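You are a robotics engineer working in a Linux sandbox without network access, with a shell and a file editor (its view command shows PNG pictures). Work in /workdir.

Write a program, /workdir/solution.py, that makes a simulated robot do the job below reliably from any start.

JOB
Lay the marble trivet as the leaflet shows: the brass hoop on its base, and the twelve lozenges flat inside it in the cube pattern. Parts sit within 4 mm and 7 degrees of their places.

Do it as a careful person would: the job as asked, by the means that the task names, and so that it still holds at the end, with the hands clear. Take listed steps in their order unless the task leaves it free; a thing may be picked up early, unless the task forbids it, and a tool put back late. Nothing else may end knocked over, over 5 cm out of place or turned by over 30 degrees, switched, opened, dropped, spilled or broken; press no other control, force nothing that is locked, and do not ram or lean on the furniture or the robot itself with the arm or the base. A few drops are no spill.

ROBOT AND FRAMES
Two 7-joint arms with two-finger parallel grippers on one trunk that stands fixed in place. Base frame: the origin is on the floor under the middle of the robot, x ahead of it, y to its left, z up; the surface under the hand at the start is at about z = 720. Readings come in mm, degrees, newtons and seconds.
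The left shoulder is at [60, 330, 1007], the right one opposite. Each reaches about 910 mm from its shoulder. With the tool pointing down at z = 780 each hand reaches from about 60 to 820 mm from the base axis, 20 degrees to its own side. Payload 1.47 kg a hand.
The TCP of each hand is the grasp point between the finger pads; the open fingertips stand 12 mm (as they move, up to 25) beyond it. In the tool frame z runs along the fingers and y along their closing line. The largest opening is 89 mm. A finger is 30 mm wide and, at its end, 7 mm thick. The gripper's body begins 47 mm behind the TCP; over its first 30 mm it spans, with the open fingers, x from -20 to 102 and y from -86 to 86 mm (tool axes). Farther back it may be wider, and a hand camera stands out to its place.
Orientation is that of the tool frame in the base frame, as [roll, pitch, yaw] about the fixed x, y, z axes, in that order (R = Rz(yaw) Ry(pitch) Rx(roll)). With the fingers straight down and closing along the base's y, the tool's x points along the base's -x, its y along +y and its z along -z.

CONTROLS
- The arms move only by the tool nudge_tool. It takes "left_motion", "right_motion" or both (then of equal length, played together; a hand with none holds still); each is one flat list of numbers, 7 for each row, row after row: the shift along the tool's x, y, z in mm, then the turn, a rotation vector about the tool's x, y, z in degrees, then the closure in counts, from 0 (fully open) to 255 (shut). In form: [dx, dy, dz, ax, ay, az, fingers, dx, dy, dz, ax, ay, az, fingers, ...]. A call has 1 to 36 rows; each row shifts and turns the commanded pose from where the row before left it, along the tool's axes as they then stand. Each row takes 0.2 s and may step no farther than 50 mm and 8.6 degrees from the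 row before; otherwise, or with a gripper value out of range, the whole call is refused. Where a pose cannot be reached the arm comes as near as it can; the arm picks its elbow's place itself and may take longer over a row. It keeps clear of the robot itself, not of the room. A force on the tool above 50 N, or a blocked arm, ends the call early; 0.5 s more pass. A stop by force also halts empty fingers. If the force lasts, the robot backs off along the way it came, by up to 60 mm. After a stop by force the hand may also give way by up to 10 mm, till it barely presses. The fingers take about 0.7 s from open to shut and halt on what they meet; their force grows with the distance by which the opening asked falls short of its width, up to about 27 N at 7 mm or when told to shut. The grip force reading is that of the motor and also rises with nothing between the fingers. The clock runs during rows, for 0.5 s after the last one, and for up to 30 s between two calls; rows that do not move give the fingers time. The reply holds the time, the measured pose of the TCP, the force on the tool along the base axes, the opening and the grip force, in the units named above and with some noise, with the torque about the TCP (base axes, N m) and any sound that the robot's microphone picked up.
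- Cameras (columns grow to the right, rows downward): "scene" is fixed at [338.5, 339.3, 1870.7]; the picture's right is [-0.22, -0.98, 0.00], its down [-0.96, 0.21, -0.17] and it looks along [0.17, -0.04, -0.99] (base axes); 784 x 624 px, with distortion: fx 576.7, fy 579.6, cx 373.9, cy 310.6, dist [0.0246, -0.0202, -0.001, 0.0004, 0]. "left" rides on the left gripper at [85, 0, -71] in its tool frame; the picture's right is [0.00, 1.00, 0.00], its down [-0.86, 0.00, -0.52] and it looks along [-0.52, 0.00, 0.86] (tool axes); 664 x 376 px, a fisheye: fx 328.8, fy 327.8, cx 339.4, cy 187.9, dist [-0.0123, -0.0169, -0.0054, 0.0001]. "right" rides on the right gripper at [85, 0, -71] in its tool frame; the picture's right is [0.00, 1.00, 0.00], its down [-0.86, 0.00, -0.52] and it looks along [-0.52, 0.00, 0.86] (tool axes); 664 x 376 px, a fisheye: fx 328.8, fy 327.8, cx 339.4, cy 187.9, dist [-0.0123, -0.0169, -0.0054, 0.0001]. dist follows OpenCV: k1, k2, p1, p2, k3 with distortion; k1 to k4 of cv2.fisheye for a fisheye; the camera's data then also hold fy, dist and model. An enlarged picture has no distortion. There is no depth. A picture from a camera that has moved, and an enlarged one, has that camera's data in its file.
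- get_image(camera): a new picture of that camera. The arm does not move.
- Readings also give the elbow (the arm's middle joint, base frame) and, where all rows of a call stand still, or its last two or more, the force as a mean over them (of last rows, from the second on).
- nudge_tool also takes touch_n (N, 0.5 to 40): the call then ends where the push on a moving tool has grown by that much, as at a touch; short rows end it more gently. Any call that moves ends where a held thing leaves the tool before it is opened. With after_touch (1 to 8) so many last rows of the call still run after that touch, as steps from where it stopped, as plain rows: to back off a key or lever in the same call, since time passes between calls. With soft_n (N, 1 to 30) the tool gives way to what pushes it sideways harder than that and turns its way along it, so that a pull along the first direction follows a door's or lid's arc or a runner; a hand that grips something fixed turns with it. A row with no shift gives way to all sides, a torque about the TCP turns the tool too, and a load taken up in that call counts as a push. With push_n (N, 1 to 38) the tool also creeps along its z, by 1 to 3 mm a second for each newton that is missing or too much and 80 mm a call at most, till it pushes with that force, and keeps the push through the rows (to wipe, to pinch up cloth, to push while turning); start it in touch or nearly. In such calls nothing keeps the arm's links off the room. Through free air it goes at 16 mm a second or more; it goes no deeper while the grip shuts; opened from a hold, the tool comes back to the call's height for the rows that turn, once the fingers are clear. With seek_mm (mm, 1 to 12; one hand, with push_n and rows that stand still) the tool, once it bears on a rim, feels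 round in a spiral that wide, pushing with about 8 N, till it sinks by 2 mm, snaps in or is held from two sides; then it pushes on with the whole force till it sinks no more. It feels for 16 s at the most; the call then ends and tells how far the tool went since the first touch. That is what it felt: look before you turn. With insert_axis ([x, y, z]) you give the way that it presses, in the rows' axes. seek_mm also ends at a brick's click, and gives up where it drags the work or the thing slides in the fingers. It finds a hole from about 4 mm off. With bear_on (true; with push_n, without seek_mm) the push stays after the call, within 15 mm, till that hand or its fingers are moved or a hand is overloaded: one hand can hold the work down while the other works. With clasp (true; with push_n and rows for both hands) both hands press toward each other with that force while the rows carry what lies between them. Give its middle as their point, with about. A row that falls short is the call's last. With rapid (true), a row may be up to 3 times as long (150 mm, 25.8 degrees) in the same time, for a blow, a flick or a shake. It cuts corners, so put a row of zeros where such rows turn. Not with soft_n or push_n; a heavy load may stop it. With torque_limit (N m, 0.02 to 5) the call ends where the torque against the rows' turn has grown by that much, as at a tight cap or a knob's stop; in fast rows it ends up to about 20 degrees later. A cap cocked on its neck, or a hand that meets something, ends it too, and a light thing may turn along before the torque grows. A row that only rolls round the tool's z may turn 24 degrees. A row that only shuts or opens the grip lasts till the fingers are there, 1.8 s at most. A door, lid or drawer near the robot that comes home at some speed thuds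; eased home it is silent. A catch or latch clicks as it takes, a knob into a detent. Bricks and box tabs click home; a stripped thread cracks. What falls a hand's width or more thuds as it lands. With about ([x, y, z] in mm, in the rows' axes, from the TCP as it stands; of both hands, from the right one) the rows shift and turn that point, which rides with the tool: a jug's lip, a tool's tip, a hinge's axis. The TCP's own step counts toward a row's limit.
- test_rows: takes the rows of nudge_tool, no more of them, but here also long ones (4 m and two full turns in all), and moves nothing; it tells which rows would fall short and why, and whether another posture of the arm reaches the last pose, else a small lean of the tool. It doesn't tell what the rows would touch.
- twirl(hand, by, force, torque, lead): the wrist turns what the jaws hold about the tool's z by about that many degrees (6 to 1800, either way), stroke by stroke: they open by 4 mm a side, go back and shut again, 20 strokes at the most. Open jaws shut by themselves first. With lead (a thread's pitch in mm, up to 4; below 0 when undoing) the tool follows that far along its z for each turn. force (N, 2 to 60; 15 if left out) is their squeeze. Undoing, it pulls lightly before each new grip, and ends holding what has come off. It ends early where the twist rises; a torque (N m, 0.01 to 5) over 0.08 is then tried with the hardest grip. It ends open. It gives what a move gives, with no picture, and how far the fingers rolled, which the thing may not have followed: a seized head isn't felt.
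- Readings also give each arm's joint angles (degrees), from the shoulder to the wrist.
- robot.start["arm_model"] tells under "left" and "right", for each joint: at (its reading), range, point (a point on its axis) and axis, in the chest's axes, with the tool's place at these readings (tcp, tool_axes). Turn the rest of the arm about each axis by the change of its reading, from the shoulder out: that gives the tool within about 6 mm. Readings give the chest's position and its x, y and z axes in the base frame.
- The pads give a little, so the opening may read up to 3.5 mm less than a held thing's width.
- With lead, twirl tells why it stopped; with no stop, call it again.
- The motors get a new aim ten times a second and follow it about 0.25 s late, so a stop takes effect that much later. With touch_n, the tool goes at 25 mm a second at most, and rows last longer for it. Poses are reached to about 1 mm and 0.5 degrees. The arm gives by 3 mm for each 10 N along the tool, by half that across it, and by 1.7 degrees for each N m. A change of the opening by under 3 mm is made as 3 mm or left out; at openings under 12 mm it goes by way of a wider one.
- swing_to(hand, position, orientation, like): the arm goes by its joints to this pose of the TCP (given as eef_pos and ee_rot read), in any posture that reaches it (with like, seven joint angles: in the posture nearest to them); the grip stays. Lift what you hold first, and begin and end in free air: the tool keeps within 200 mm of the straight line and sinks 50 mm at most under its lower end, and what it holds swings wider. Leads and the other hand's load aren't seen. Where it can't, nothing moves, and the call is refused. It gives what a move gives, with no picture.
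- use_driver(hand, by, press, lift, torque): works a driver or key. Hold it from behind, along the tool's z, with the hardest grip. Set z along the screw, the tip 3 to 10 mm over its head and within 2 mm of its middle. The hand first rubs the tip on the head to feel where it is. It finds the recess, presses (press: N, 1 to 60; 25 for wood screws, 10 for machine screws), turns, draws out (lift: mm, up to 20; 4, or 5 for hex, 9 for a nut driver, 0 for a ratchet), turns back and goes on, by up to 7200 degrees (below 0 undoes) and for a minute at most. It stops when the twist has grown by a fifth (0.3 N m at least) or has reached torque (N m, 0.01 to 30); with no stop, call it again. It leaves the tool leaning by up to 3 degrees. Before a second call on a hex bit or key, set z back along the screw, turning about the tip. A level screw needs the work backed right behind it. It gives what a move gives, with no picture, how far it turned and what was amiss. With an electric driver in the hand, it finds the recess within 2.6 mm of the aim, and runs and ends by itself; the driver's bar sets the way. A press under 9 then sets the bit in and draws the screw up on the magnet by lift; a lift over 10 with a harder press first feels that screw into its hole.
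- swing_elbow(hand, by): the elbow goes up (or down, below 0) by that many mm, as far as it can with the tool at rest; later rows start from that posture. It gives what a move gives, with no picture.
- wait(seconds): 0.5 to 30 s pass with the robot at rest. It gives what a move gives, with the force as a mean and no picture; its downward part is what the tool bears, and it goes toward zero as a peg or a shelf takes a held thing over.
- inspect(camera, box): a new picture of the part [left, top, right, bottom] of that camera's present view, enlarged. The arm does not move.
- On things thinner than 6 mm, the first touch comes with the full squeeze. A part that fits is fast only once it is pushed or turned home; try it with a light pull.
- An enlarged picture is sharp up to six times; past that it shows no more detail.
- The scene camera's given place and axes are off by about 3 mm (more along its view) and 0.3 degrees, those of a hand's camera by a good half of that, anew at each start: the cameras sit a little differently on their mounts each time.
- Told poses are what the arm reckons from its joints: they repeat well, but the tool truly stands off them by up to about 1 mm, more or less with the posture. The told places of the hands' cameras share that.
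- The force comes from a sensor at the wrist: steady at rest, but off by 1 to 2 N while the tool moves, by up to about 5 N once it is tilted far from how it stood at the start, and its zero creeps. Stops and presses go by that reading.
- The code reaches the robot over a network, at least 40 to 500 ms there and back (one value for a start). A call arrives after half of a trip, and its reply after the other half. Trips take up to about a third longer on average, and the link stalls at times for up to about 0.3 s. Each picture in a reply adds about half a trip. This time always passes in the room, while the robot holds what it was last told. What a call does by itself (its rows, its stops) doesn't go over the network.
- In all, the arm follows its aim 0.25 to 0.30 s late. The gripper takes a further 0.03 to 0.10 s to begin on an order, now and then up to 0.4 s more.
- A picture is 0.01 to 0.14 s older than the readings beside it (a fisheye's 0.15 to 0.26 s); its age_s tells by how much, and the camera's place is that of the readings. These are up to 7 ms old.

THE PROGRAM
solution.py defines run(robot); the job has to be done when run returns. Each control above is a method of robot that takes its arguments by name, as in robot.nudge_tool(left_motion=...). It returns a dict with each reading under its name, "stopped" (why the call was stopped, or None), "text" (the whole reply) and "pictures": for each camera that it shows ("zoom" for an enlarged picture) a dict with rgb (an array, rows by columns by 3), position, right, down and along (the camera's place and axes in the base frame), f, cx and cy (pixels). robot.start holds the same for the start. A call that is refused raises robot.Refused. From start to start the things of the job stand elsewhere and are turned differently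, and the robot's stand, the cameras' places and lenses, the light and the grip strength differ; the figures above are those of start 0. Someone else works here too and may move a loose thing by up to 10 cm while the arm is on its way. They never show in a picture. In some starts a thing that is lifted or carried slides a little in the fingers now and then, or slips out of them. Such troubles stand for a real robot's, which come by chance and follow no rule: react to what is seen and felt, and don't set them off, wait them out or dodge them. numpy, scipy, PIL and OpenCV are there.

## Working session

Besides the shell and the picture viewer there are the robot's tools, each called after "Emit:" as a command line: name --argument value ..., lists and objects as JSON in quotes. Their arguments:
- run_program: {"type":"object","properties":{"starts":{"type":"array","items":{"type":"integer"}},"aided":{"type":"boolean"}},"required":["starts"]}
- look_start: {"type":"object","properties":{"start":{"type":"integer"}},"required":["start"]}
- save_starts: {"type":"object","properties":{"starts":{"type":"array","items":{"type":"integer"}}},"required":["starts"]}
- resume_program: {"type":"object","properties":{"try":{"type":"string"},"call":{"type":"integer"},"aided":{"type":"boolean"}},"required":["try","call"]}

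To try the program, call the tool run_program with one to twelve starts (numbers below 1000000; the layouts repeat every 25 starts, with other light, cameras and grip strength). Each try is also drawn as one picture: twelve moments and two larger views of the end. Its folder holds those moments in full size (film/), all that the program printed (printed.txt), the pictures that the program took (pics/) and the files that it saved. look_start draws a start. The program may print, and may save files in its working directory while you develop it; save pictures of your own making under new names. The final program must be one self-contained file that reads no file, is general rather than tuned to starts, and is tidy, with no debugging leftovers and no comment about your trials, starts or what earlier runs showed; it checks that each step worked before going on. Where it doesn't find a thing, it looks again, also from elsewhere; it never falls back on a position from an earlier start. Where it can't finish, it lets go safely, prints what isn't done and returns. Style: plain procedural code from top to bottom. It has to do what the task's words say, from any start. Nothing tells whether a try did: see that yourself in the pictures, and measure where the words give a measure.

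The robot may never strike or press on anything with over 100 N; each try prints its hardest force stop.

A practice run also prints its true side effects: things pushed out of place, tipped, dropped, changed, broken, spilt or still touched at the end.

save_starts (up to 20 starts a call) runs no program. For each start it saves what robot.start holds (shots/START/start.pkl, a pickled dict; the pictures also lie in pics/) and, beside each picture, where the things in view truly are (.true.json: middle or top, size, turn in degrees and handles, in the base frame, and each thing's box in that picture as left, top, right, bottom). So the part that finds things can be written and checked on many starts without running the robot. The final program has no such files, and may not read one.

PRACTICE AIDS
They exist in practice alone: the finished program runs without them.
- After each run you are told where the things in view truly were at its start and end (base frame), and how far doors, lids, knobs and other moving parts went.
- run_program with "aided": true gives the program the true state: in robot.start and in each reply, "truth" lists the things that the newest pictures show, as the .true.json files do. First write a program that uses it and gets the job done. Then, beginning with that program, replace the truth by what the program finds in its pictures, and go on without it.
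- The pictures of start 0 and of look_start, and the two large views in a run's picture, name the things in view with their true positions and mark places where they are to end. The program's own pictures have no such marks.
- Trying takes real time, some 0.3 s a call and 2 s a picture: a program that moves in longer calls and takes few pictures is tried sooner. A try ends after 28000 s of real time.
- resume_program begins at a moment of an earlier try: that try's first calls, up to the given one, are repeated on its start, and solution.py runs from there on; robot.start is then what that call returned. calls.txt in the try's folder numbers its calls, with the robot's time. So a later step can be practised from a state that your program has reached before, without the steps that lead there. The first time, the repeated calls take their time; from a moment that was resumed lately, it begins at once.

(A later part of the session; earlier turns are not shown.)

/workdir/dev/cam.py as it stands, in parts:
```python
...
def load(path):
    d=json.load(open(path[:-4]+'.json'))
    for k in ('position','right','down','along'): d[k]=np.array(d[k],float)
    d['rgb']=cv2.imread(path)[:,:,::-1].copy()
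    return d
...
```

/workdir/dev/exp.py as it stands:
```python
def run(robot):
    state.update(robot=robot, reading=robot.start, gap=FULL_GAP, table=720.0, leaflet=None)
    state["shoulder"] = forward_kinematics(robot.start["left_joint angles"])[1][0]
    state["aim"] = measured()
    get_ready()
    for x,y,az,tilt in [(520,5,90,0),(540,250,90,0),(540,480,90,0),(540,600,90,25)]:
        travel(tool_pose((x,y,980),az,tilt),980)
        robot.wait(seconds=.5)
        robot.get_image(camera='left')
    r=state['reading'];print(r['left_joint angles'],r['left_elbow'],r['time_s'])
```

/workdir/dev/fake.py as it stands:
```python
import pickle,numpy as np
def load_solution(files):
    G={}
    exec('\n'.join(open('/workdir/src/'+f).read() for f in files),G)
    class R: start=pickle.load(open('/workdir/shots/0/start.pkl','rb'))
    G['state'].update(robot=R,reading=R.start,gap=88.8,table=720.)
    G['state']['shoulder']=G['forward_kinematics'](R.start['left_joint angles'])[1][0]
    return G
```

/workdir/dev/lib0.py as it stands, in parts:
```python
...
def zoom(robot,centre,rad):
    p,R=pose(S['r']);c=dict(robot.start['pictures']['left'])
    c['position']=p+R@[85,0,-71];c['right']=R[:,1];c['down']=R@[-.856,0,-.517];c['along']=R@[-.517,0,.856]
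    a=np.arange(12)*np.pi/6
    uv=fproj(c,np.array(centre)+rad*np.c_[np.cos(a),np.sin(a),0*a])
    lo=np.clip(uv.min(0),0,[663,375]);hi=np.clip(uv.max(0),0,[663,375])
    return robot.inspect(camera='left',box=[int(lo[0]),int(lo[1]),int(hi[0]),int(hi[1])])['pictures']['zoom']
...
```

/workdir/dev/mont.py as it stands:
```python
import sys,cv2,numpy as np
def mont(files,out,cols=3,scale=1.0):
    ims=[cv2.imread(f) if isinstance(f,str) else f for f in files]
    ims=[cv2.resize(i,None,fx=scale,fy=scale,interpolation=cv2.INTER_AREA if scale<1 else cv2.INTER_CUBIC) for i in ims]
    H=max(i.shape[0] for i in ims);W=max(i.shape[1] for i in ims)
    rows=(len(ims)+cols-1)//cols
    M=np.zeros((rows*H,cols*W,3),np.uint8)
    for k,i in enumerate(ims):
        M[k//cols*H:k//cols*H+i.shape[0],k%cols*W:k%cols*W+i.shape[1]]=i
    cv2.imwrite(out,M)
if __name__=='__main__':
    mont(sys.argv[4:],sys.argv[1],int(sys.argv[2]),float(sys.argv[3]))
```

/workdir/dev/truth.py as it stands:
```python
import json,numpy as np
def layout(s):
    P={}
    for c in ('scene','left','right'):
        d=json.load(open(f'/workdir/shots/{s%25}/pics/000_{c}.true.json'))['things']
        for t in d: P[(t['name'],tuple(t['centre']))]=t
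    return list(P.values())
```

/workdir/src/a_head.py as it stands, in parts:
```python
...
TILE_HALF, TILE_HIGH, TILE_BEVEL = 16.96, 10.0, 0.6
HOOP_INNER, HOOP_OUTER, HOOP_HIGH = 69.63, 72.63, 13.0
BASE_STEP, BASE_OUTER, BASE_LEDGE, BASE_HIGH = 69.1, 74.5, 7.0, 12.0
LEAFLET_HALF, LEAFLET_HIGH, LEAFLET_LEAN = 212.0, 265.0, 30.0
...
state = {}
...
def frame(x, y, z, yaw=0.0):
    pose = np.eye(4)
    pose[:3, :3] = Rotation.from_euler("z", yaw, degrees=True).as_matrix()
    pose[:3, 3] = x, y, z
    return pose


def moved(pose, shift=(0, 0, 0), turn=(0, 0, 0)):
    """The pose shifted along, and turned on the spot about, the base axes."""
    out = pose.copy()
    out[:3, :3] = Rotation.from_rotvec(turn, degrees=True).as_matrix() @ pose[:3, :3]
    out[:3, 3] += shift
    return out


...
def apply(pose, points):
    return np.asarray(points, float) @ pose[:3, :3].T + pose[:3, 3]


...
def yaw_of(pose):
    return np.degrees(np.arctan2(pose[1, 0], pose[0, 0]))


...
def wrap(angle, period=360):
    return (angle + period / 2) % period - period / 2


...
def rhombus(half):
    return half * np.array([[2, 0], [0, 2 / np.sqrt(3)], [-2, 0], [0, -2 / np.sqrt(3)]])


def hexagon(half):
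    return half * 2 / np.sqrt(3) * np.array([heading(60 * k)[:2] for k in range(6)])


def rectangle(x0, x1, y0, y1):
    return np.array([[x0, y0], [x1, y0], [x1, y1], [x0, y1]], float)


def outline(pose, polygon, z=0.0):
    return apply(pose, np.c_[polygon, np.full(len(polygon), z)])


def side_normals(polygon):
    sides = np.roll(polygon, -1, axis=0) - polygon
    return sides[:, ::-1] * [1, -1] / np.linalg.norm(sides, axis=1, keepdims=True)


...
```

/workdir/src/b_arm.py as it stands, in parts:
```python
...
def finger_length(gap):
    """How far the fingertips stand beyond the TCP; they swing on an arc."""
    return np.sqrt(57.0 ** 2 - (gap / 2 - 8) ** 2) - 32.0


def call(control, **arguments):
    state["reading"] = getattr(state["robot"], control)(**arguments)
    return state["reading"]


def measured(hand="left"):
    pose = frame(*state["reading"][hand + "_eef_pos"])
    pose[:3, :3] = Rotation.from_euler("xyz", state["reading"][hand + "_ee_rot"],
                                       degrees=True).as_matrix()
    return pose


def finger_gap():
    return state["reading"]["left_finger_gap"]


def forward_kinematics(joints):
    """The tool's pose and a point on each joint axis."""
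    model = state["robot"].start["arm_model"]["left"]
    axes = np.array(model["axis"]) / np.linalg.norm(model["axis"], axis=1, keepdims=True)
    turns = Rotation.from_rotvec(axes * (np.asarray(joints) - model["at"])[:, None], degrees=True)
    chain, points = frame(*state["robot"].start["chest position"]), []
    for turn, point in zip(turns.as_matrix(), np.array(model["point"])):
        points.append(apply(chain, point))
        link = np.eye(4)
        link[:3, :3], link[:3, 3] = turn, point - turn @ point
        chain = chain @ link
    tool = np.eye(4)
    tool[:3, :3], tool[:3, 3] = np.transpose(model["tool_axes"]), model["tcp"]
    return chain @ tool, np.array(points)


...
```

Emit:
run_program --starts '[0,1,4,9,12,14,17,24]'

```text
start 0: the program ran to its end; ended at 29 s after 19 calls; force stops 0; side effects: none; picture: runs/011_start0/film.png
truly, at the start (base frame, mm): brass hoop middle [416.0, 569.0, 726.0], turned 109.0 degrees; marble lozenge middle [654.0, -98.0, 725.0], turned -159.0 degrees; marble lozenge middle [500.0, 91.0, 725.0], turned 40.0 degrees; marble lozenge middle [825.0, -52.0, 725.0], turned 25.0 degrees; marble lozenge middle [484.0, 198.0, 725.0], turned 87.0 degrees; marble lozenge middle [599.0, 179.0, 725.0], turned 11.0 degrees; marble lozenge middle [747.0, 503.0, 725.0], turned -76.0 degrees; marble lozenge middle [608.0, -7.0, 725.0], turned -14.0 degrees; marble lozenge middle [735.0, 241.0, 725.0], turned -38.0 degrees; marble lozenge middle [715.0, 120.0, 725.0], turned -71.0 degrees; marble lozenge middle [598.0, 664.0, 725.0], turned -65.0 degrees; marble lozenge middle [595.0, 98.0, 725.0], turned -89.0 degrees; marble lozenge middle [723.0, 13.0, 725.0], turned -172.0 degrees; trivet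 base middle [605.0, 330.0, 726.0], turned -90.0 degrees
truly, at the end (base frame, mm): brass hoop middle [416.0, 569.0, 726.0], turned 109.0 degrees; marble lozenge middle [654.0, -98.0, 725.0], turned -159.0 degrees; marble lozenge middle [500.0, 91.0, 725.0], turned 40.0 degrees; marble lozenge middle [825.0, -52.0, 725.0], turned 25.0 degrees; marble lozenge middle [484.0, 198.0, 725.0], turned 87.0 degrees; marble lozenge middle [599.0, 179.0, 725.0], turned 11.0 degrees; marble lozenge middle [747.0, 503.0, 725.0], turned -76.0 degrees; marble lozenge middle [608.0, -7.0, 725.0], turned -14.0 degrees; marble lozenge middle [735.0, 241.0, 725.0], turned -38.0 degrees; marble lozenge middle [715.0, 120.0, 725.0], turned -71.0 degrees; marble lozenge middle [598.0, 664.0, 725.0], turned -65.0 degrees; marble lozenge middle [595.0, 98.0, 725.0], turned -89.0 degrees; marble lozenge middle [723.0, 13.0, 725.0], turned -172.0 degrees; trivet base middle [605.0, 330.0, 726.0], turned -90.0 degrees
[49.7, 42.9, -87.6, 109.0, 26.6, 56.3, 46.0] [229.9, 211.0, 1220.0] 27.6

start 1: the program ran to its end; ended at 26 s after 19 calls; force stops 0; side effects: none; picture: runs/011_start1/film.png
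truly, at the start (base frame, mm): brass hoop middle [577.0, 591.0, 726.0], turned -71.0 degrees; marble lozenge middle [696.0, -68.0, 725.0], turned 159.0 degrees; marble lozenge middle [441.0, 276.0, 725.0], turned -66.0 degrees; marble lozenge middle [469.0, -10.0, 725.0], turned 26.0 degrees; marble lozenge middle [381.0, 154.0, 725.0], turned -24.0 degrees; marble lozenge middle [719.0, 155.0, 725.0], turned 167.0 degrees; marble lozenge middle [810.0, 680.0, 725.0], turned 10.0 degrees; marble lozenge middle [521.0, 158.0, 725.0], turned 110.0 degrees; marble lozenge middle [731.0, 322.0, 725.0], turned -108.0 degrees; marble lozenge middle [582.0, 31.0, 725.0], turned 99.0 degrees; marble lozenge middle [722.0, 534.0, 725.0], turned -90.0 degrees; marble lozenge middle [678.0, 43.0, 725.0], turned 34.0 degrees; marble lozenge middle [581.0, -80.0, 725.0], turned -162.0 degrees; trivet base middle [605.0, 330.0, 726.0], turned -90.0 degrees
truly, at the end (base frame, mm): brass hoop middle [577.0, 591.0, 726.0], turned -71.0 degrees; marble lozenge middle [696.0, -68.0, 725.0], turned 159.0 degrees; marble lozenge middle [441.0, 276.0, 725.0], turned -66.0 degrees; marble lozenge middle [469.0, -10.0, 725.0], turned 26.0 degrees; marble lozenge middle [381.0, 154.0, 725.0], turned -24.0 degrees; marble lozenge middle [719.0, 155.0, 725.0], turned 167.0 degrees; marble lozenge middle [810.0, 680.0, 725.0], turned 10.0 degrees; marble lozenge middle [521.0, 158.0, 725.0], turned 110.0 degrees; marble lozenge middle [731.0, 322.0, 725.0], turned -108.0 degrees; marble lozenge middle [582.0, 31.0, 725.0], turned 99.0 degrees; marble lozenge middle [722.0, 534.0, 725.0], turned -90.0 degrees; marble lozenge middle [678.0, 43.0, 725.0], turned 34.0 degrees; marble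 lozenge middle [581.0, -80.0, 725.0], turned -162.0 degrees; trivet base middle [605.0, 330.0, 726.0], turned -90.0 degrees
[49.6, 43.3, -87.8, 109.0, 27.0, 56.2, 45.7] [231.1, 210.0, 1219.0] 24.9

start 4: the program ran to its end; ended at 31 s after 19 calls; force stops 0; side effects: none; picture: runs/011_start4/film.png
truly, at the start (base frame, mm): brass hoop middle [548.0, 639.0, 726.0], turned 161.0 degrees; marble lozenge middle [640.0, -106.0, 725.0], turned -169.0 degrees; marble lozenge middle [340.0, 317.0, 725.0], turned 111.0 degrees; marble lozenge middle [787.0, -25.0, 725.0], turned 167.0 degrees; marble lozenge middle [387.0, 85.0, 725.0], turned -52.0 degrees; marble lozenge middle [445.0, 335.0, 725.0], turned 99.0 degrees; marble lozenge middle [608.0, 490.0, 725.0], turned 80.0 degrees; marble lozenge middle [509.0, -38.0, 725.0], turned -77.0 degrees; marble lozenge middle [733.0, 330.0, 725.0], turned -21.0 degrees; marble lozenge middle [715.0, 56.0, 725.0], turned -105.0 degrees; marble lozenge middle [819.0, 670.0, 725.0], turned -170.0 degrees; marble lozenge middle [586.0, 184.0, 725.0], turned -34.0 degrees; marble lozenge middle [692.0, 163.0, 725.0], turned -63.0 degrees; trivet base middle [605.0, 330.0, 726.0], turned -90.0 degrees
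truly, at the end (base frame, mm): brass hoop middle [548.0, 639.0, 726.0], turned 161.0 degrees; marble lozenge middle [640.0, -106.0, 725.0], turned -169.0 degrees; marble lozenge middle [340.0, 317.0, 725.0], turned 111.0 degrees; marble lozenge middle [787.0, -25.0, 725.0], turned 167.0 degrees; marble lozenge middle [387.0, 85.0, 725.0], turned -52.0 degrees; marble lozenge middle [445.0, 335.0, 725.0], turned 99.0 degrees; marble lozenge middle [608.0, 490.0, 725.0], turned 80.0 degrees; marble lozenge middle [509.0, -38.0, 725.0], turned -77.0 degrees; marble lozenge middle [733.0, 330.0, 725.0], turned -21.0 degrees; marble lozenge middle [715.0, 56.0, 725.0], turned -105.0 degrees; marble lozenge middle [819.0, 670.0, 725.0], turned -170.0 degrees; marble lozenge middle [586.0, 184.0, 725.0], turned -34.0 degrees; marble lozenge middle [692.0, 163.0, 725.0], turned -63.0 degrees; trivet base middle [605.0, 330.0, 726.0], turned -90.0 degrees
[49.9, 42.9, -87.7, 109.2, 26.3, 55.9, 46.3] [229.9, 210.1, 1219.9] 28.6

start 9: the program ran to its end; ended at 26 s after 19 calls; force stops 0; side effects: none; picture: runs/011_start9/film.png
truly, at the start (base frame, mm): brass hoop middle [526.0, 635.0, 726.0], turned -41.0 degrees; marble lozenge middle [592.0, -68.0, 725.0], turned 37.0 degrees; marble lozenge middle [702.0, -90.0, 725.0], turned -32.0 degrees; marble lozenge middle [422.0, -61.0, 725.0], turned -101.0 degrees; marble lozenge middle [420.0, 208.0, 725.0], turned -138.0 degrees; marble lozenge middle [422.0, 452.0, 725.0], turned 166.0 degrees; marble lozenge middle [804.0, 590.0, 725.0], turned -174.0 degrees; marble lozenge middle [542.0, 55.0, 725.0], turned -5.0 degrees; marble lozenge middle [737.0, 325.0, 725.0], turned 168.0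 degrees; marble lozenge middle [709.0, 67.0, 725.0], turned -158.0 degrees; marble lozenge middle [719.0, 737.0, 725.0], turned -114.0 degrees; marble lozenge middle [662.0, 191.0, 725.0], turned -101.0 degrees; marble lozenge middle [580.0, 182.0, 725.0], turned -172.0 degrees; trivet base middle [605.0, 330.0, 726.0], turned -90.0 degrees
truly, at the end (base frame, mm): brass hoop middle [526.0, 635.0, 726.0], turned -41.0 degrees; marble lozenge middle [592.0, -68.0, 725.0], turned 37.0 degrees; marble lozenge middle [702.0, -90.0, 725.0], turned -32.0 degrees; marble lozenge middle [422.0, -61.0, 725.0], turned -101.0 degrees; marble lozenge middle [422.0, 452.0, 725.0], turned 166.0 degrees; marble lozenge middle [804.0, 590.0, 725.0], turned -174.0 degrees; marble lozenge middle [542.0, 55.0, 725.0], turned -5.0 degrees; marble lozenge middle [737.0, 325.0, 725.0], turned 168.0 degrees; marble lozenge middle [709.0, 67.0, 725.0], turned -158.0 degrees; marble lozenge middle [719.0, 737.0, 725.0], turned -114.0 degrees; marble lozenge middle [662.0, 191.0, 725.0], turned -101.0 degrees; marble lozenge middle [580.0, 182.0, 725.0], turned -172.0 degrees; trivet base middle [605.0, 330.0, 726.0], turned -90.0 degrees
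[49.5, 43.1, -87.7, 109.0, 27.1, 56.3, 45.5] [230.9, 211.1, 1220.1] 24.8

start 12: the program ran to its end; ended at 37 s after 19 calls; force stops 0; side effects: none; picture: runs/011_start12/film.png
truly, at the start (base frame, mm): brass hoop middle [495.0, 556.0, 726.0], turned 50.0 degrees; marble lozenge middle [709.0, 180.0, 725.0], turned 28.0 degrees; marble lozenge middle [795.0, 19.0, 725.0], turned -36.0 degrees; marble lozenge middle [549.0, -44.0, 725.0], turned 150.0 degrees; marble lozenge middle [484.0, 165.0, 725.0], turned -16.0 degrees; marble lozenge middle [466.0, 350.0, 725.0], turned 171.0 degrees; marble lozenge middle [860.0, 618.0, 725.0], turned 96.0 degrees; marble lozenge middle [476.0, 35.0, 725.0], turned -13.0 degrees; marble lozenge middle [729.0, 340.0, 725.0], turned -100.0 degrees; marble lozenge middle [316.0, 224.0, 725.0], turned 74.0 degrees; marble lozenge middle [669.0, 611.0, 725.0], turned -165.0 degrees; marble lozenge middle [727.0, 96.0, 725.0], turned 1.0 degrees; marble lozenge middle [598.0, 66.0, 725.0], turned -20.0 degrees; trivet base middle [605.0, 330.0, 726.0], turned -90.0 degrees
truly, at the end (base frame, mm): brass hoop middle [495.0, 556.0, 726.0], turned 50.0 degrees; marble lozenge middle [709.0, 180.0, 725.0], turned 28.0 degrees; marble lozenge middle [795.0, 19.0, 725.0], turned -36.0 degrees; marble lozenge middle [549.0, -44.0, 725.0], turned 150.0 degrees; marble lozenge middle [484.0, 165.0, 725.0], turned -16.0 degrees; marble lozenge middle [466.0, 350.0, 725.0], turned 171.0 degrees; marble lozenge middle [860.0, 618.0, 725.0], turned 96.0 degrees; marble lozenge middle [476.0, 35.0, 725.0], turned -13.0 degrees; marble lozenge middle [729.0, 340.0, 725.0], turned -100.0 degrees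; marble lozenge middle [316.0, 224.0, 725.0], turned 74.0 degrees; marble lozenge middle [669.0, 611.0, 725.0], turned -165.0 degrees; marble lozenge middle [727.0, 96.0, 725.0], turned 1.0 degrees; marble lozenge middle [598.0, 66.0, 725.0], turned -20.0 degrees; trivet base middle [605.0, 330.0, 726.0], turned -90.0 degrees
[50.0, 42.8, -87.8, 109.4, 26.6, 55.7, 45.9] [228.7, 210.1, 1221.0] 34.6

start 14: the program ran to its end; ended at 27 s after 19 calls; force stops 0; side effects: none; picture: runs/011_start14/film.png
truly, at the start (base frame, mm): brass hoop middle [568.0, 625.0, 726.0], turned 137.0 degrees; marble lozenge middle [393.0, 147.0, 725.0], turned -80.0 degrees; marble lozenge middle [534.0, 445.0, 725.0], turned -104.0 degrees; marble lozenge middle [744.0, 125.0, 725.0], turned 95.0 degrees; marble lozenge middle [600.0, 234.0, 725.0], turned -29.0 degrees; marble lozenge middle [482.0, 348.0, 725.0], turned 78.0 degrees; marble lozenge middle [798.0, 451.0, 725.0], turned -74.0 degrees; marble lozenge middle [447.0, -29.0, 725.0], turned 101.0 degrees; marble lozenge middle [800.0, 739.0, 725.0], turned 82.0 degrees; marble lozenge middle [633.0, 0.0, 725.0], turned -39.0 degrees; marble lozenge middle [747.0, 609.0, 725.0], turned -20.0 degrees; marble lozenge middle [771.0, 220.0, 725.0], turned 179.0 degrees; marble lozenge middle [526.0, 133.0, 725.0], turned -164.0 degrees; trivet base middle [655.0, 380.0, 726.0], turned -90.0 degrees
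truly, at the end (base frame, mm): brass hoop middle [568.0, 625.0, 726.0], turned 137.0 degrees; marble lozenge middle [393.0, 147.0, 725.0], turned -80.0 degrees; marble lozenge middle [534.0, 445.0, 725.0], turned -104.0 degrees; marble lozenge middle [744.0, 125.0, 725.0], turned 95.0 degrees; marble lozenge middle [600.0, 234.0, 725.0], turned -29.0 degrees; marble lozenge middle [482.0, 348.0, 725.0], turned 78.0 degrees; marble lozenge middle [798.0, 451.0, 725.0], turned -74.0 degrees; marble lozenge middle [447.0, -29.0, 725.0], turned 101.0 degrees; marble lozenge middle [800.0, 739.0, 725.0], turned 82.0 degrees; marble lozenge middle [633.0, 0.0, 725.0], turned -39.0 degrees; marble lozenge middle [747.0, 609.0, 725.0], turned -20.0 degrees; marble lozenge middle [771.0, 220.0, 725.0], turned 179.0 degrees; marble lozenge middle [526.0, 133.0, 725.0], turned -164.0 degrees; trivet base middle [655.0, 380.0, 726.0], turned -90.0 degrees
[49.5, 44.7, -88.3, 108.7, 28.6, 56.9, 44.6] [235.1, 206.9, 1213.9] 26.0

start 17: the program ran to its end; ended at 25 s after 19 calls; force stops 0; side effects: none; picture: runs/011_start17/film.png
truly, at the start (base frame, mm): brass hoop middle [531.0, 560.0, 726.0], turned 17.0 degrees; marble lozenge middle [643.0, 186.0, 725.0], turned 100.0 degrees; marble lozenge middle [448.0, 72.0, 725.0], turned 77.0 degrees; marble lozenge middle [682.0, -36.0, 725.0], turned 81.0 degrees; marble lozenge middle [384.0, 289.0, 725.0], turned 169.0 degrees; marble lozenge middle [739.0, 165.0, 725.0], turned 176.0 degrees; marble lozenge middle [735.0, 455.0, 725.0], turned -160.0 degrees; marble lozenge middle [345.0, -9.0, 725.0], turned -144.0 degrees; marble lozenge middle [750.0, 308.0, 725.0], turned -81.0 degrees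; marble lozenge middle [600.0, -31.0, 725.0], turned 17.0 degrees; marble lozenge middle [695.0, 550.0, 725.0], turned 99.0 degrees; marble lozenge middle [477.0, 269.0, 725.0], turned -167.0 degrees; marble lozenge middle [527.0, 175.0, 725.0], turned -12.0 degrees; trivet base middle [605.0, 330.0, 726.0], turned -90.0 degrees
truly, at the end (base frame, mm): brass hoop middle [531.0, 560.0, 726.0], turned 17.0 degrees; marble lozenge middle [643.0, 186.0, 725.0], turned 100.0 degrees; marble lozenge middle [448.0, 72.0, 725.0], turned 77.0 degrees; marble lozenge middle [682.0, -36.0, 725.0], turned 81.0 degrees; marble lozenge middle [384.0, 289.0, 725.0], turned 169.0 degrees; marble lozenge middle [739.0, 165.0, 725.0], turned 176.0 degrees; marble lozenge middle [345.0, -9.0, 725.0], turned -144.0 degrees; marble lozenge middle [750.0, 308.0, 725.0], turned -81.0 degrees; marble lozenge middle [600.0, -31.0, 725.0], turned 17.0 degrees; marble lozenge middle [695.0, 550.0, 725.0], turned 99.0 degrees; marble lozenge middle [477.0, 269.0, 725.0], turned -167.0 degrees; trivet base middle [605.0, 330.0, 726.0], turned -90.0 degrees
[50.0, 45.3, -88.9, 109.0, 29.2, 56.8, 44.3] [234.0, 204.1, 1212.0] 24.2

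start 24: the program ran to its end; ended at 31 s after 19 calls; force stops 0; side effects: none; picture: runs/011_start24/film.png
truly, at the start (base frame, mm): brass hoop middle [542.0, 662.0, 726.0], turned -140.0 degrees; marble lozenge middle [538.0, 85.0, 725.0], turned -180.0 degrees; marble lozenge middle [509.0, 373.0, 725.0], turned -75.0 degrees; marble lozenge middle [760.0, 101.0, 725.0], turned -18.0 degrees; marble lozenge middle [520.0, 235.0, 725.0], turned -160.0 degrees; marble lozenge middle [616.0, 137.0, 725.0], turned 89.0 degrees; marble lozenge middle [720.0, 543.0, 725.0], turned 54.0 degrees; marble lozenge middle [388.0, 134.0, 725.0], turned -62.0 degrees; marble lozenge middle [477.0, 469.0, 725.0], turned -116.0 degrees; marble lozenge middle [619.0, -15.0, 725.0], turned 32.0 degrees; marble lozenge middle [793.0, 736.0, 725.0], turned 113.0 degrees; marble lozenge middle [678.0, 225.0, 725.0], turned -167.0 degrees; marble lozenge middle [432.0, 5.0, 725.0], turned 90.0 degrees; trivet base middle [655.0, 380.0, 726.0], turned -90.0 degrees
truly, at the end (base frame, mm): brass hoop middle [542.0, 662.0, 726.0], turned -140.0 degrees; marble lozenge middle [538.0, 85.0, 725.0], turned -180.0 degrees; marble lozenge middle [509.0, 373.0, 725.0], turned -75.0 degrees; marble lozenge middle [760.0, 101.0, 725.0], turned -18.0 degrees; marble lozenge middle [520.0, 235.0, 725.0], turned -160.0 degrees; marble lozenge middle [616.0, 137.0, 725.0], turned 89.0 degrees; marble lozenge middle [720.0, 543.0, 725.0], turned 54.0 degrees; marble lozenge middle [477.0, 469.0, 725.0], turned -116.0 degrees; marble lozenge middle [619.0, -15.0, 725.0], turned 32.0 degrees; marble lozenge middle [793.0, 736.0, 725.0], turned 113.0 degrees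; marble lozenge middle [678.0, 225.0, 725.0], turned -167.0 degrees; trivet base middle [655.0, 380.0, 726.0], turned -90.0 degrees; leaflet middle [898.0, 390.0, 853.0], turned -86.0 degrees
[49.6, 42.9, -87.6, 109.1, 26.9, 56.0, 45.9] [229.7, 210.8, 1220.1] 28.8
```

```bash
cd /workdir; cat > src/c_see.py <<'E'
# ---------------------------------------------------------------- shapes
# A shape is its edges (short pieces, a start and an end each) and the convex solids that hide them.

def edge_ring(polygon, z, piece):
    pieces = []
    for a, b in zip(polygon, np.roll(polygon, -1, axis=0)):
        length = np.linalg.norm(b - a)
        points = a + np.outer(np.linspace(1.5, length - 1.5, int(length / piece) + 1), b - a) / length
        points = np.c_[points, np.full(len(points), z)]
        pieces += zip(points, points[1:])
    return pieces


def prism(polygon, low, high, bevel=0.0):
    """A convex solid as the planes that bound it; they are negative inside."""
    normals = side_normals(polygon)
    offsets, none = (normals * polygon).sum(1), np.zeros(len(polygon))
    return np.vstack([np.c_[normals, none, -offsets], [0, 0, -1, low], [0, 0, 1, -high],
                      np.c_[normals, none + 1, bevel - offsets - high] / np.sqrt(2)])


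def make_shape(rings, piece, solids):
    return {"edges": np.array(sum((edge_ring(*ring, piece) for ring in rings), [])), "solids": solids}


def placed(shape, pose):
    return {"edges": apply(pose, shape["edges"]),
            "solids": [solid @ np.linalg.inv(pose) for solid in shape["solids"]]}


def joined(shapes):
    return {"edges": np.vstack([shape["edges"] for shape in shapes]),
            "solids": sum((shape["solids"] for shape in shapes), [])}


TILE = make_shape([(rhombus(TILE_HALF - TILE_BEVEL), TILE_HIGH),
                   (rhombus(TILE_HALF), TILE_HIGH - TILE_BEVEL), (rhombus(TILE_HALF), 0)],
                  6, [prism(rhombus(TILE_HALF), 0, TILE_HIGH, TILE_BEVEL)])
HOOP = make_shape([(hexagon(half), z) for half in (HOOP_INNER, HOOP_OUTER) for z in (0, HOOP_HIGH)],
                  9, [prism(np.array([hexagon(HOOP_INNER)[k - 1], hexagon(HOOP_OUTER)[k - 1],
                                      hexagon(HOOP_OUTER)[k], hexagon(HOOP_INNER)[k]]), 0, HOOP_HIGH)
                      for k in range(6)])
BASE = make_shape([(hexagon(BASE_STEP - 1.1), BASE_HIGH), (hexagon(BASE_STEP), BASE_HIGH - 1.5),
                   (hexagon(BASE_STEP), BASE_LEDGE), (hexagon(BASE_OUTER), BASE_LEDGE - 0.3),
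                   (hexagon(BASE_OUTER), 2)],
                  9, [prism(hexagon(BASE_STEP), 0, BASE_HIGH, 1.3),
                      prism(hexagon(BASE_OUTER), 0, BASE_LEDGE - 0.3)])


def finger_solids(tool, gap):
    tip, solids = finger_length(gap), []
    for side in (1, -1):
        solids.append(np.array([[1, 0, 0, -17], [-1, 0, 0, -17], [0, 0, 1, -tip - 1],
                                [0, -side, 0, gap / 2 - 0.5],
                                [0, 0.9 * side, 0.45, -0.9 * (gap / 2 + 11) - 0.45 * tip]]))
    return [solid @ np.linalg.inv(tool) for solid in solids]


def hidden(eye, points, solids):
    """Which of the points the solids hide from the eye."""
    covered = np.zeros(len(points), bool)
    for solid in solids:
        near = solid[:, :3] @ eye + solid[:, 3] + 0.1
        far = points @ solid[:, :3].T + solid[:, 3] + 0.1
        crossing = near / np.where(near == far, 1e-9, near - far)
        enter = np.where(far <= near, crossing, 0).max(1)
        leave = np.where(far > near, crossing, 1).min(1)
        covered |= np.maximum(enter, 0) < np.minimum(leave, 1)
    return covered


# ---------------------------------------------------------------- pictures

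def camera_pose(picture):
    pose = frame(*picture["position"])
    pose[:3, :3] = np.transpose([picture["right"], picture["down"], picture["along"]])
    return pose


def project(picture, points):
    x, y, z = np.moveaxis(apply(np.linalg.inv(picture["pose"]), points), -1, 0)
    if picture.get("model") == "fisheye":
        radius = np.hypot(x, y) + 1e-9
        angle = np.minimum(np.arctan2(radius, z), 1.3)
        scale = angle * np.polyval([*picture["dist"][::-1], 1], angle ** 2) / radius
    else:
        scale = 1 / np.maximum(z, 1e-3)
    return np.stack([picture["cx"] + picture["f"] * x * scale,
                     picture["cy"] + picture.get("fy", picture["f"]) * y * scale], -1)


def in_frame(picture, pixels):
    return ((pixels > 3) & (pixels < np.array(picture["rgb"].shape[1::-1]) - 4)).all(-1)


def prepared(picture, tool, gap):
    """The picture with its corrected place, the fingers' solids, and its tones: light, red, green."""
    red, green, blue = cv2.split(np.log(cv2.GaussianBlur(np.float32(picture["rgb"]), (0, 0), 0.6) + 25))
    return dict(picture, pose=moved(camera_pose(picture), tool[:3, :3] @ state["camera error"]),
                fingers=finger_solids(tool, gap),
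                tones=cv2.merge([(red + green + blue) / 3, red - blue,
                                 1.5 * green - 0.75 * (red + blue)]))


def take_picture(points=None):
    """A picture from the left hand; with points, enlarged round them."""
    call("wait", seconds=0.5)
    if points is None:
        picture = call("get_image", camera="left")["pictures"]["left"]
    else:
        wide = state["robot"].start["pictures"]["left"]
        pixels = project(dict(wide, pose=measured() @ state["camera mount"]), points)
        size = np.array(wide["rgb"].shape[1::-1])
        low, high = np.clip(pixels.min(0) - 10, 0, size - 60), np.clip(pixels.max(0) + 10, 60, size)
        box = [int(value) for value in (*low, *np.maximum(high, low + 60))]
        picture = call("inspect", camera="left", box=box)["pictures"]["zoom"]
    return prepared(picture, measured(), finger_gap())


def sample(picture, pixels):
    """The tones at an array of pixels."""
    flat = np.float32(pixels).reshape(len(pixels), -1, 2)
    tones = cv2.remap(picture["tones"], flat, None, cv2.INTER_LINEAR, borderMode=cv2.BORDER_REPLICATE)
    return tones.reshape(*pixels.shape[:-1], 3)


def edge_evidence(picture, shape, pose, reach, others):
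    """For each piece of edge in sight: how it moves with the pose, and the tone steps across it."""
    shape = placed(shape, pose)
    ends = shape["edges"]
    covered = hidden(picture["pose"][:3, 3], ends.reshape(-1, 3),
                     shape["solids"] + picture["fingers"] + others).reshape(-1, 2)
    ends = ends[(in_frame(picture, project(picture, ends)) & ~covered).all(1)]
    if len(ends) < 8:
        return None
    pixels, middles = project(picture, ends), ends.mean(1)
    across = (pixels[:, 1] - pixels[:, 0])[:, ::-1] * [1, -1]
    across /= np.linalg.norm(across, axis=1, keepdims=True)
    shifts = project(picture, middles[:, None] + np.eye(3)) - project(picture, middles)[:, None]
    shifts = (shifts * across[:, None]).sum(2)
    motion = np.c_[shifts, np.radians(np.cross(middles - pose[:3, 3], shifts))]
    span = np.ceil(reach * np.linalg.norm(shifts, axis=1).mean()) + 3
    offsets = np.arange(-span, span + 0.1, 0.5)
    along = np.linspace(pixels[:, 0], pixels[:, 1], 16, axis=1)
    profile = sample(picture, along[:, :, None] + across[:, None, None] * offsets[:, None]).mean(1)
    steps = np.linalg.norm(profile[:, 4:] - profile[:, :-4], axis=2)
    before, step, after = steps[:, :-2], steps[:, 1:-1], steps[:, 2:]
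    places = offsets[3:-3] + 0.25 * (before - after) / np.minimum(before + after - 2 * step, -1e-9)
    step = np.where((step > before) & (step >= after), step, 0)
    best = np.argsort(-step, axis=1)[:, :8]
    places, step = np.take_along_axis(places, best, 1), np.take_along_axis(step, best, 1)
    return motion, places, step ** 2 / (step ** 2 + (0.03 + 0.12 * step[:, :1]) ** 2), span


def best_change(evidence, blur, width, spread, so_far):
    """The change of pose that lays most edges on tone steps: a wide search, then least squares."""
    motion, places, strength, span = evidence
    random, pieces = np.random.default_rng(0), np.arange(len(motion))
    offsets = np.arange(-span, span, 0.25)
    merit = (strength[:, None] * np.exp(-0.5 * ((offsets[:, None] - places[:, None]) / blur) ** 2)).max(2)
    tries = np.vstack([np.zeros(6), random.normal(size=(3000, 6)) * width])
    for _ in range(7):
        columns = np.clip(np.rint((tries @ motion.T + span) * 4).astype(int), 0, len(offsets) - 1)
        score = merit[pieces, columns].sum(1) - 0.25 * (((tries + so_far) / spread) ** 2).sum(1)
        best = tries[np.argsort(-score)[:60]]
        a, b, c = best[random.integers(60, size=(3, 1200))]
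        tries = np.vstack([best, a + 0.5 * (b - c)])
    change = best[0]
    for _ in range(6):
        misses = places - (motion @ change)[:, None]
        match = strength * np.exp(-0.5 * (misses / blur) ** 2)
        misses, match = misses[pieces, match.argmax(1)], match.max(1)
        weighted = motion.T * match / (0.5 * blur) ** 2
        change = change + np.linalg.solve(weighted @ motion + np.diag(spread ** -2),
                                          weighted @ misses - (change + so_far) / spread ** 2)
    return change, match.mean()


def fit(picture, shape, pose, slide, turn, lift=0.01, tilt=0.01, others=()):
    """Fit the shape's edges to the picture, from a pose that may be off by about the given amounts.

    Returns the pose and the share of the edges in sight that were met.
    """
    spread = np.array([slide, slide, lift, tilt, tilt, turn], float)
    size = np.linalg.norm(shape["edges"][..., :2], axis=2).mean()
    width, so_far, share = spread, np.zeros(6), 0.0
    for stage in range(3):
        reach = 2 * max(width[:3].max(), np.radians(width[3:].max()) * size) + 1
        evidence = edge_evidence(picture, shape, pose, reach, list(others))
        if evidence is None:
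            return pose, 0.0
        blur = max(0.8, evidence[3] / 9) if stage < 2 else 0.8
        change, share = best_change(evidence, blur, width, spread, so_far)
        pose, so_far = moved(pose, change[:3], change[3:]), so_far + change
        width = np.minimum(spread, np.maximum(0.4 * width, 0.5))
    return pose, share


E
cat >> dev/fake.py <<'E'
import glob,json,cv2,sys
sys.path.insert(0,'/workdir/dev')
from cam import load
def load_pic(G,path,gap=88.8):
    """picture file -> prepared picture (tool pose from the mount)"""
    p=load(path)
    st=G['state']; st.setdefault('camera error',np.zeros(3)); st.setdefault('leaflet',None)
    if 'camera mount' not in st:
        st['camera mount']=G['seen_from'](G['measured'](),G['camera_pose'](st['robot'].start['pictures']['left']))
    tool=G['camera_pose'](p)@np.linalg.inv(st['camera mount'])
    q=G['prepared'](p,tool,gap); q['tool']=tool
    return q
E
cat > dev/t4.py <<'E'
import sys;sys.path.insert(0,'dev')
from fake import *
from mont import mont
G=load_solution(['a_head.py','b_arm.py','c_see.py']);globals().update(G)
ims=[]
X,Y=np.meshgrid(np.arange(1000,150,-2.),np.arange(950,-300,-2.),indexing='ij')
P=np.stack([X,Y,np.full_like(X,729)],-1)
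for s in (0,12,24):
    S=0;W=0
    for f in sorted(glob.glob(f'runs/011_start{s}/pics/*left.png'))[1:]:
        p=load_pic(G,f)
        uv=project(p,P);eye=p['pose'][:3,3]
        ok=in_frame(p,uv)&~hidden(eye,P.reshape(-1,3),p['fingers']).reshape(X.shape)
        t=sample(p,uv)
        w=ok*((eye[2]-729)/np.linalg.norm(P-eye,axis=2))**8
        med=np.median(t[w>.2],axis=0);print(s,med.round(3))
        S=S+(t-med)*w[...,None];W=W+w
    T=S/(W[...,None]+1e-9)
    ims.append(np.uint8(np.clip(128+T*[120,300,400],0,255))[...,0]);ims.append(np.uint8(np.clip(128+T*[120,300,400],0,255))[...,1]);ims.append(np.uint8(np.clip(128+T*[120,300,400],0,255))[...,2])
mont([cv2.cvtColor(i,cv2.COLOR_GRAY2BGR) for i in ims],'dev/a.png',3,0.85)
E
python3 dev/t4.py
```

```text
0 [4.87  0.231 0.009]
0 [4.843 0.219 0.011]
0 [4.819 0.235 0.013]
0 [4.85  0.251 0.015]
12 [4.89  0.22  0.017]
12 [4.874 0.204 0.019]
12 [4.839 0.223 0.021]
12 [4.71  0.233 0.021]
24 [4.828 0.232 0.051]
24 [4.701 0.242 0.055]
24 [4.665 0.264 0.059]
24 [4.632 0.269 0.06 ]
```

View /workdir/dev/a.png

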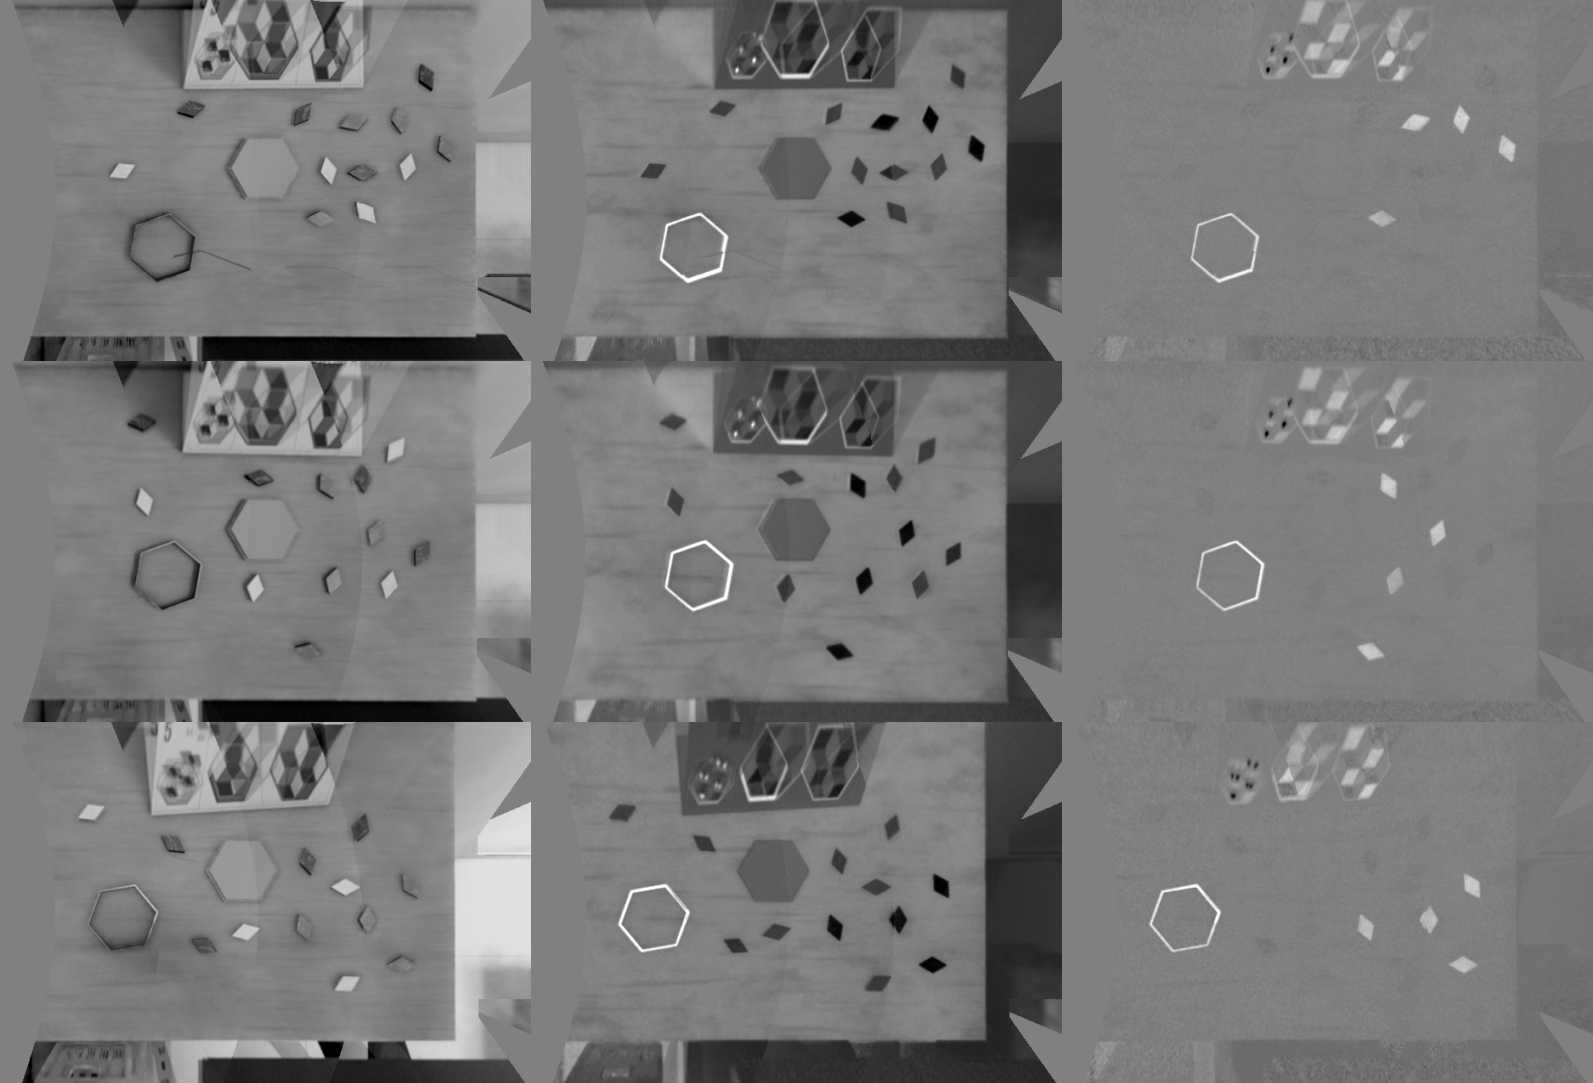

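```bash
cd /workdir; python3 - <<'E'
s=open('src/c_see.py').read()
s=s.replace("[[1, 0, 0, -17], [-1, 0, 0, -17], [0, 0, 1, -tip - 1],","[[1, 0, 0, -17], [-1, 0, 0, -17], [0, 0, 1, -tip - 2],")
s=s.replace("[0, -side, 0, gap / 2 - 0.5],","[0, -side, 0, gap / 2 - 1],")
open('src/c_see.py','w').write(s)
E
cat > src/d_map.py <<'E'
# ---------------------------------------------------------------- mapping the table

GRID = np.stack(np.meshgrid(np.arange(150, 1020, 2.0), np.arange(-320, 960, 2.0), indexing="ij"), -1)


def table_map(pictures, z):
    """The pictures blended into one view from above of the plane at z; the bare top's tones are 0."""
    points = np.dstack([GRID, np.full(GRID.shape[:2], z)])
    total, weights = 0, 1e-6
    for picture in pictures:
        eye, pixels = picture["pose"][:3, 3], project(picture, points)
        covered = hidden(eye, points.reshape(-1, 3), picture["fingers"]).reshape(GRID.shape[:2])
        covered = cv2.dilate(np.uint8(covered), np.ones((7, 7))) > 0
        steepness = (eye[2] - z) / np.linalg.norm(points - eye, axis=2)
        weight = (in_frame(picture, pixels) & ~covered) * steepness ** 8
        tones = sample(picture, pixels)
        total = total + (tones - np.median(tones[weight > 0.1], axis=0)) * weight[..., None]
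        weights = weights + weight[..., None]
    return np.float32(total / weights)


def stencil(polygon, angle, radius):
    image = np.zeros((2 * radius + 1, 2 * radius + 1), np.uint8)
    corners = outline(frame(0, 0, 0, angle), polygon)[:, 1::-1] / 2 + radius
    return np.float32(cv2.fillConvexPoly(image, np.int32(corners * 16), 1, shift=4))


def find_outlines(tones, figure, window, angles, sign, hole=None):
    """Places where a figure is redder (sign 1) or bluer (-1) than the rest of a window round it.

    Returns (clearness, pose, tones of the figure, tones of the rest), the clearest first.
    """
    red, radius = tones[..., 1], int(np.linalg.norm(window, axis=1).max() / 2) + 2
    best, best_angle, stencils = np.zeros_like(red), np.zeros_like(red), {}
    for angle in angles:
        inner = stencil(figure, angle, radius) - (0 if hole is None else stencil(hole, angle, radius))
        rest = stencil(window, angle, radius) - inner
        stencils[angle] = inner, rest = inner / inner.sum(), rest / rest.sum()
        a, b = cv2.filter2D(red, -1, inner), cv2.filter2D(red, -1, rest)
        scatter = cv2.filter2D(red * red, -1, inner + rest) - a * a - b * b
        clearness = sign * (a - b) / np.sqrt(np.maximum(scatter, 0) + 0.03 ** 2)
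        best_angle[clearness > best] = angle
        best = np.maximum(best, clearness)
    padded, found = cv2.copyMakeBorder(tones, *[radius] * 4, cv2.BORDER_REFLECT_101), []
    for row, column in np.argwhere((best == cv2.dilate(best, np.ones((27, 27)))) & (best > 0.8)):
        angle = int(best_angle[row, column])
        patch = padded[row:row + 2 * radius + 1, column:column + 2 * radius + 1]
        found.append((best[row, column], frame(*GRID[row, column], state["table"], angle),
                      *(np.tensordot(part, patch) for part in stencils[angle])))
    return sorted(found, key=lambda entry: -entry[0])


E
cat > dev/t4.py <<'E'
import sys,time;sys.path.insert(0,'dev')
from fake import *
from truth import layout
G=load_solution(['a_head.py','b_arm.py','c_see.py','d_map.py']);globals().update(G)
np.set_printoptions(precision=2,suppress=True,linewidth=200)
for s in (0,1,4,9,12,14,17,24):
    t=time.time()
    pics=[load_pic(G,f) for f in sorted(glob.glob(f'runs/011_start{s}/pics/*left.png'))[1:]]
    M=table_map(pics,729);L=layout(s)
    def err(pose,name,per):
        e=min(((np.hypot(*(pose[:2,3]-l['centre'][:2])),wrap(yaw_of(pose)-l['yaw'],per)) for l in L if name in l['name']));return np.array(e)
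    T=find_outlines(M,rhombus(TILE_HALF),rhombus(TILE_HALF+10),range(0,180,10),-1)
    good=[x for x in T if err(x[1],'loz',180)[0]<10];bad=[x for x in T if err(x[1],'loz',180)[0]>=10]
    print(s,len(good),'min clear',round(good[-1][0],2),'maxerr',np.abs([err(x[1],'loz',180) for x in good]).max(0),'ring',np.array([min(x[3][1] for x in good),max(x[3][1] for x in good)]),'bad',[(round(float(x[0]),2),round(float(x[3][1]),2)) for x in bad[:4]])
    d=np.array([x[2]-x[3] for x in good]);print('   light',np.sort(d[d[:,2]<.05,0]),'green',np.sort(d[:,2])[[0,7,8,11]])
    H=find_outlines(M,hexagon(HOOP_OUTER+2),hexagon(HOOP_OUTER+14),range(0,60,4),1,hexagon(HOOP_INNER-3))
    B=find_outlines(M,hexagon(BASE_OUTER),hexagon(BASE_OUTER+14),range(0,60,4),-1)
    F=find_outlines(table_map(pics,720),rectangle(0,14,-LEAFLET_HALF,LEAFLET_HALF),rectangle(-14,14,-LEAFLET_HALF-20,LEAFLET_HALF+20),range(-30,31,2),-1)
    print('   hoop',[round(float(x[0]),2) for x in H[:3]],err(H[0][1],'hoop',60),'base',[(round(float(x[0]),2),round(float(x[3][1]),2)) for x in B[:3]],err(B[0][1],'base',60),'leaf',[(round(float(x[0]),2),*x[1][:2,3].astype(int).tolist(),round(yaw_of(x[1]))) for x in F[:3]],round(time.time()-t,1))
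E
python3 dev/t4.py
```

```text
0 12 min clear 2.41 maxerr [5.39 6.  ] ring [-0.05  0.  ] bad [(1.69, -0.15), (1.4, -0.19), (1.26, -0.17), (1.24, 0.0)]
   light [-0.39 -0.33 -0.31 -0.15  0.5   0.52  0.56  0.56] green [-0.01 -0.01  0.1   0.16]
   hoop [1.65] [ 2.24 -1.  ] base [(2.62, -0.01), (1.11, 0.0), (1.03, -0.06)] [1. 2.] leaf [(3.2, 800, 304, 0), (1.36, 992, 714, 0), (1.17, 990, 956, 0)] 3.0
1 12 min clear 2.71 maxerr [5.66 4.  ] ring [-0.08  0.06] bad [(1.72, -0.09), (1.44, -0.13), (1.3, -0.14), (1.25, -0.12)]
   light [-0.38 -0.34 -0.34 -0.04  0.49  0.5   0.5   0.58] green [-0.02 -0.    0.11  0.16]
   hoop [2.33] [ 3.16 -1.  ] base [(1.96, 0.01), (1.19, -0.07), (1.13, -0.19)] [ 6.4 -2. ] leaf [(2.67, 792, 286, -2), (1.55, 998, 718, 0), (1.1, 996, 956, 0)] 2.9
4 12 min clear 2.78 maxerr [3. 5.] ring [-0.04  0.01] bad [(1.58, -0.12), (1.41, -0.17), (1.28, 0.04), (1.27, -0.13)]
   light [-0.4  -0.3  -0.08 -0.03  0.49  0.51  0.54  0.54] green [-0.02 -0.    0.15  0.16]
   hoop [2.01] [ 1. -1.] base [(2.51, -0.01), (1.08, -0.06), (0.97, -0.01)] [1. 2.] leaf [(2.91, 800, 296, -2), (1.6, 996, 714, 0), (1.07, 994, 956, 0)] 2.8
9 12 min clear 2.56 maxerr [4.47 5.  ] ring [-0.04 -0.  ] bad [(1.61, -0.14), (1.37, -0.18), (1.27, 0.02), (1.19, -0.14)]
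   light [-0.37 -0.29 -0.29 -0.03  0.49  0.49  0.49  0.53] green [-0.01 -0.    0.12  0.16]
   hoop [2.2] [2.24 1.  ] base [(2.64, -0.01), (0.99, -0.05), (0.96, -0.03)] [ 3.61 -2.  ] leaf [(2.9, 796, 290, -2), (1.43, 992, 714, 0), (1.14, 796, 398, 0)] 2.8
12 12 min clear 2.33 maxerr [5.1 6. ] ring [-0.05  0.01] bad [(1.67, -0.16), (1.4, -0.19), (1.26, -0.15), (1.22, 0.01)]
   light [-0.36 -0.33 -0.31 -0.16  0.47  0.49  0.53  0.63] green [-0.01 -0.01  0.08  0.15]
   hoop [2.23] [ 1. -2.] base [(2.71, -0.01), (1.09, -0.07), (0.98, -0.11)] [ 1. -2.] leaf [(2.32, 788, 308, -2), (1.32, 994, 732, 2), (1.22, 784, 214, -2)] 2.8
14 12 min clear 2.69 maxerr [1.41 5.  ] ring [-0.06  0.01] bad [(1.33, -0.14), (1.22, -0.12), (1.18, -0.17), (1.17, 0.01)]
   light [-0.37 -0.33 -0.33 -0.3   0.49  0.54  0.55  0.55] green [-0.01 -0.01  0.08  0.15]
   hoop [2.17] [ 1. -1.] base [(2.48, 0.0)] [3.61 2.  ] leaf [(2.76, 854, 378, 0)] 3.5
17 12 min clear 2.75 maxerr [5. 4.] ring [-0.04 -0.  ] bad [(1.57, -0.15), (1.42, -0.2), (1.3, -0.19), (1.27, -0.0)]
   light [-0.37 -0.3  -0.27 -0.12  0.47  0.47  0.51  0.55] green [-0.01 -0.    0.09  0.15]
   hoop [2.03] [ 2.24 -1.  ] base [(2.76, -0.0), (1.02, -0.05), (1.01, -0.12)] [ 4.12 -2.  ] leaf [(3.12, 800, 278, 0), (1.49, 1000, 716, 0), (1.06, 996, 956, 0)] 3.7
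24 12 min clear 2.66 maxerr [8.06 5.  ] ring [-0.06 -0.  ] bad [(1.54, -0.12), (1.31, -0.16), (1.25, -0.14), (1.2, -0.18)]
   light [-0.34 -0.3  -0.24 -0.22  0.5   0.51  0.52  0.54] green [-0.02 -0.01  0.11  0.14]
   hoop [2.3] [2. 0.] base [(2.55, -0.01)] [ 5.39 -2.  ] leaf [(2.87, 800, 382, 4), (1.08, 788, 558, 4)] 3.1
```

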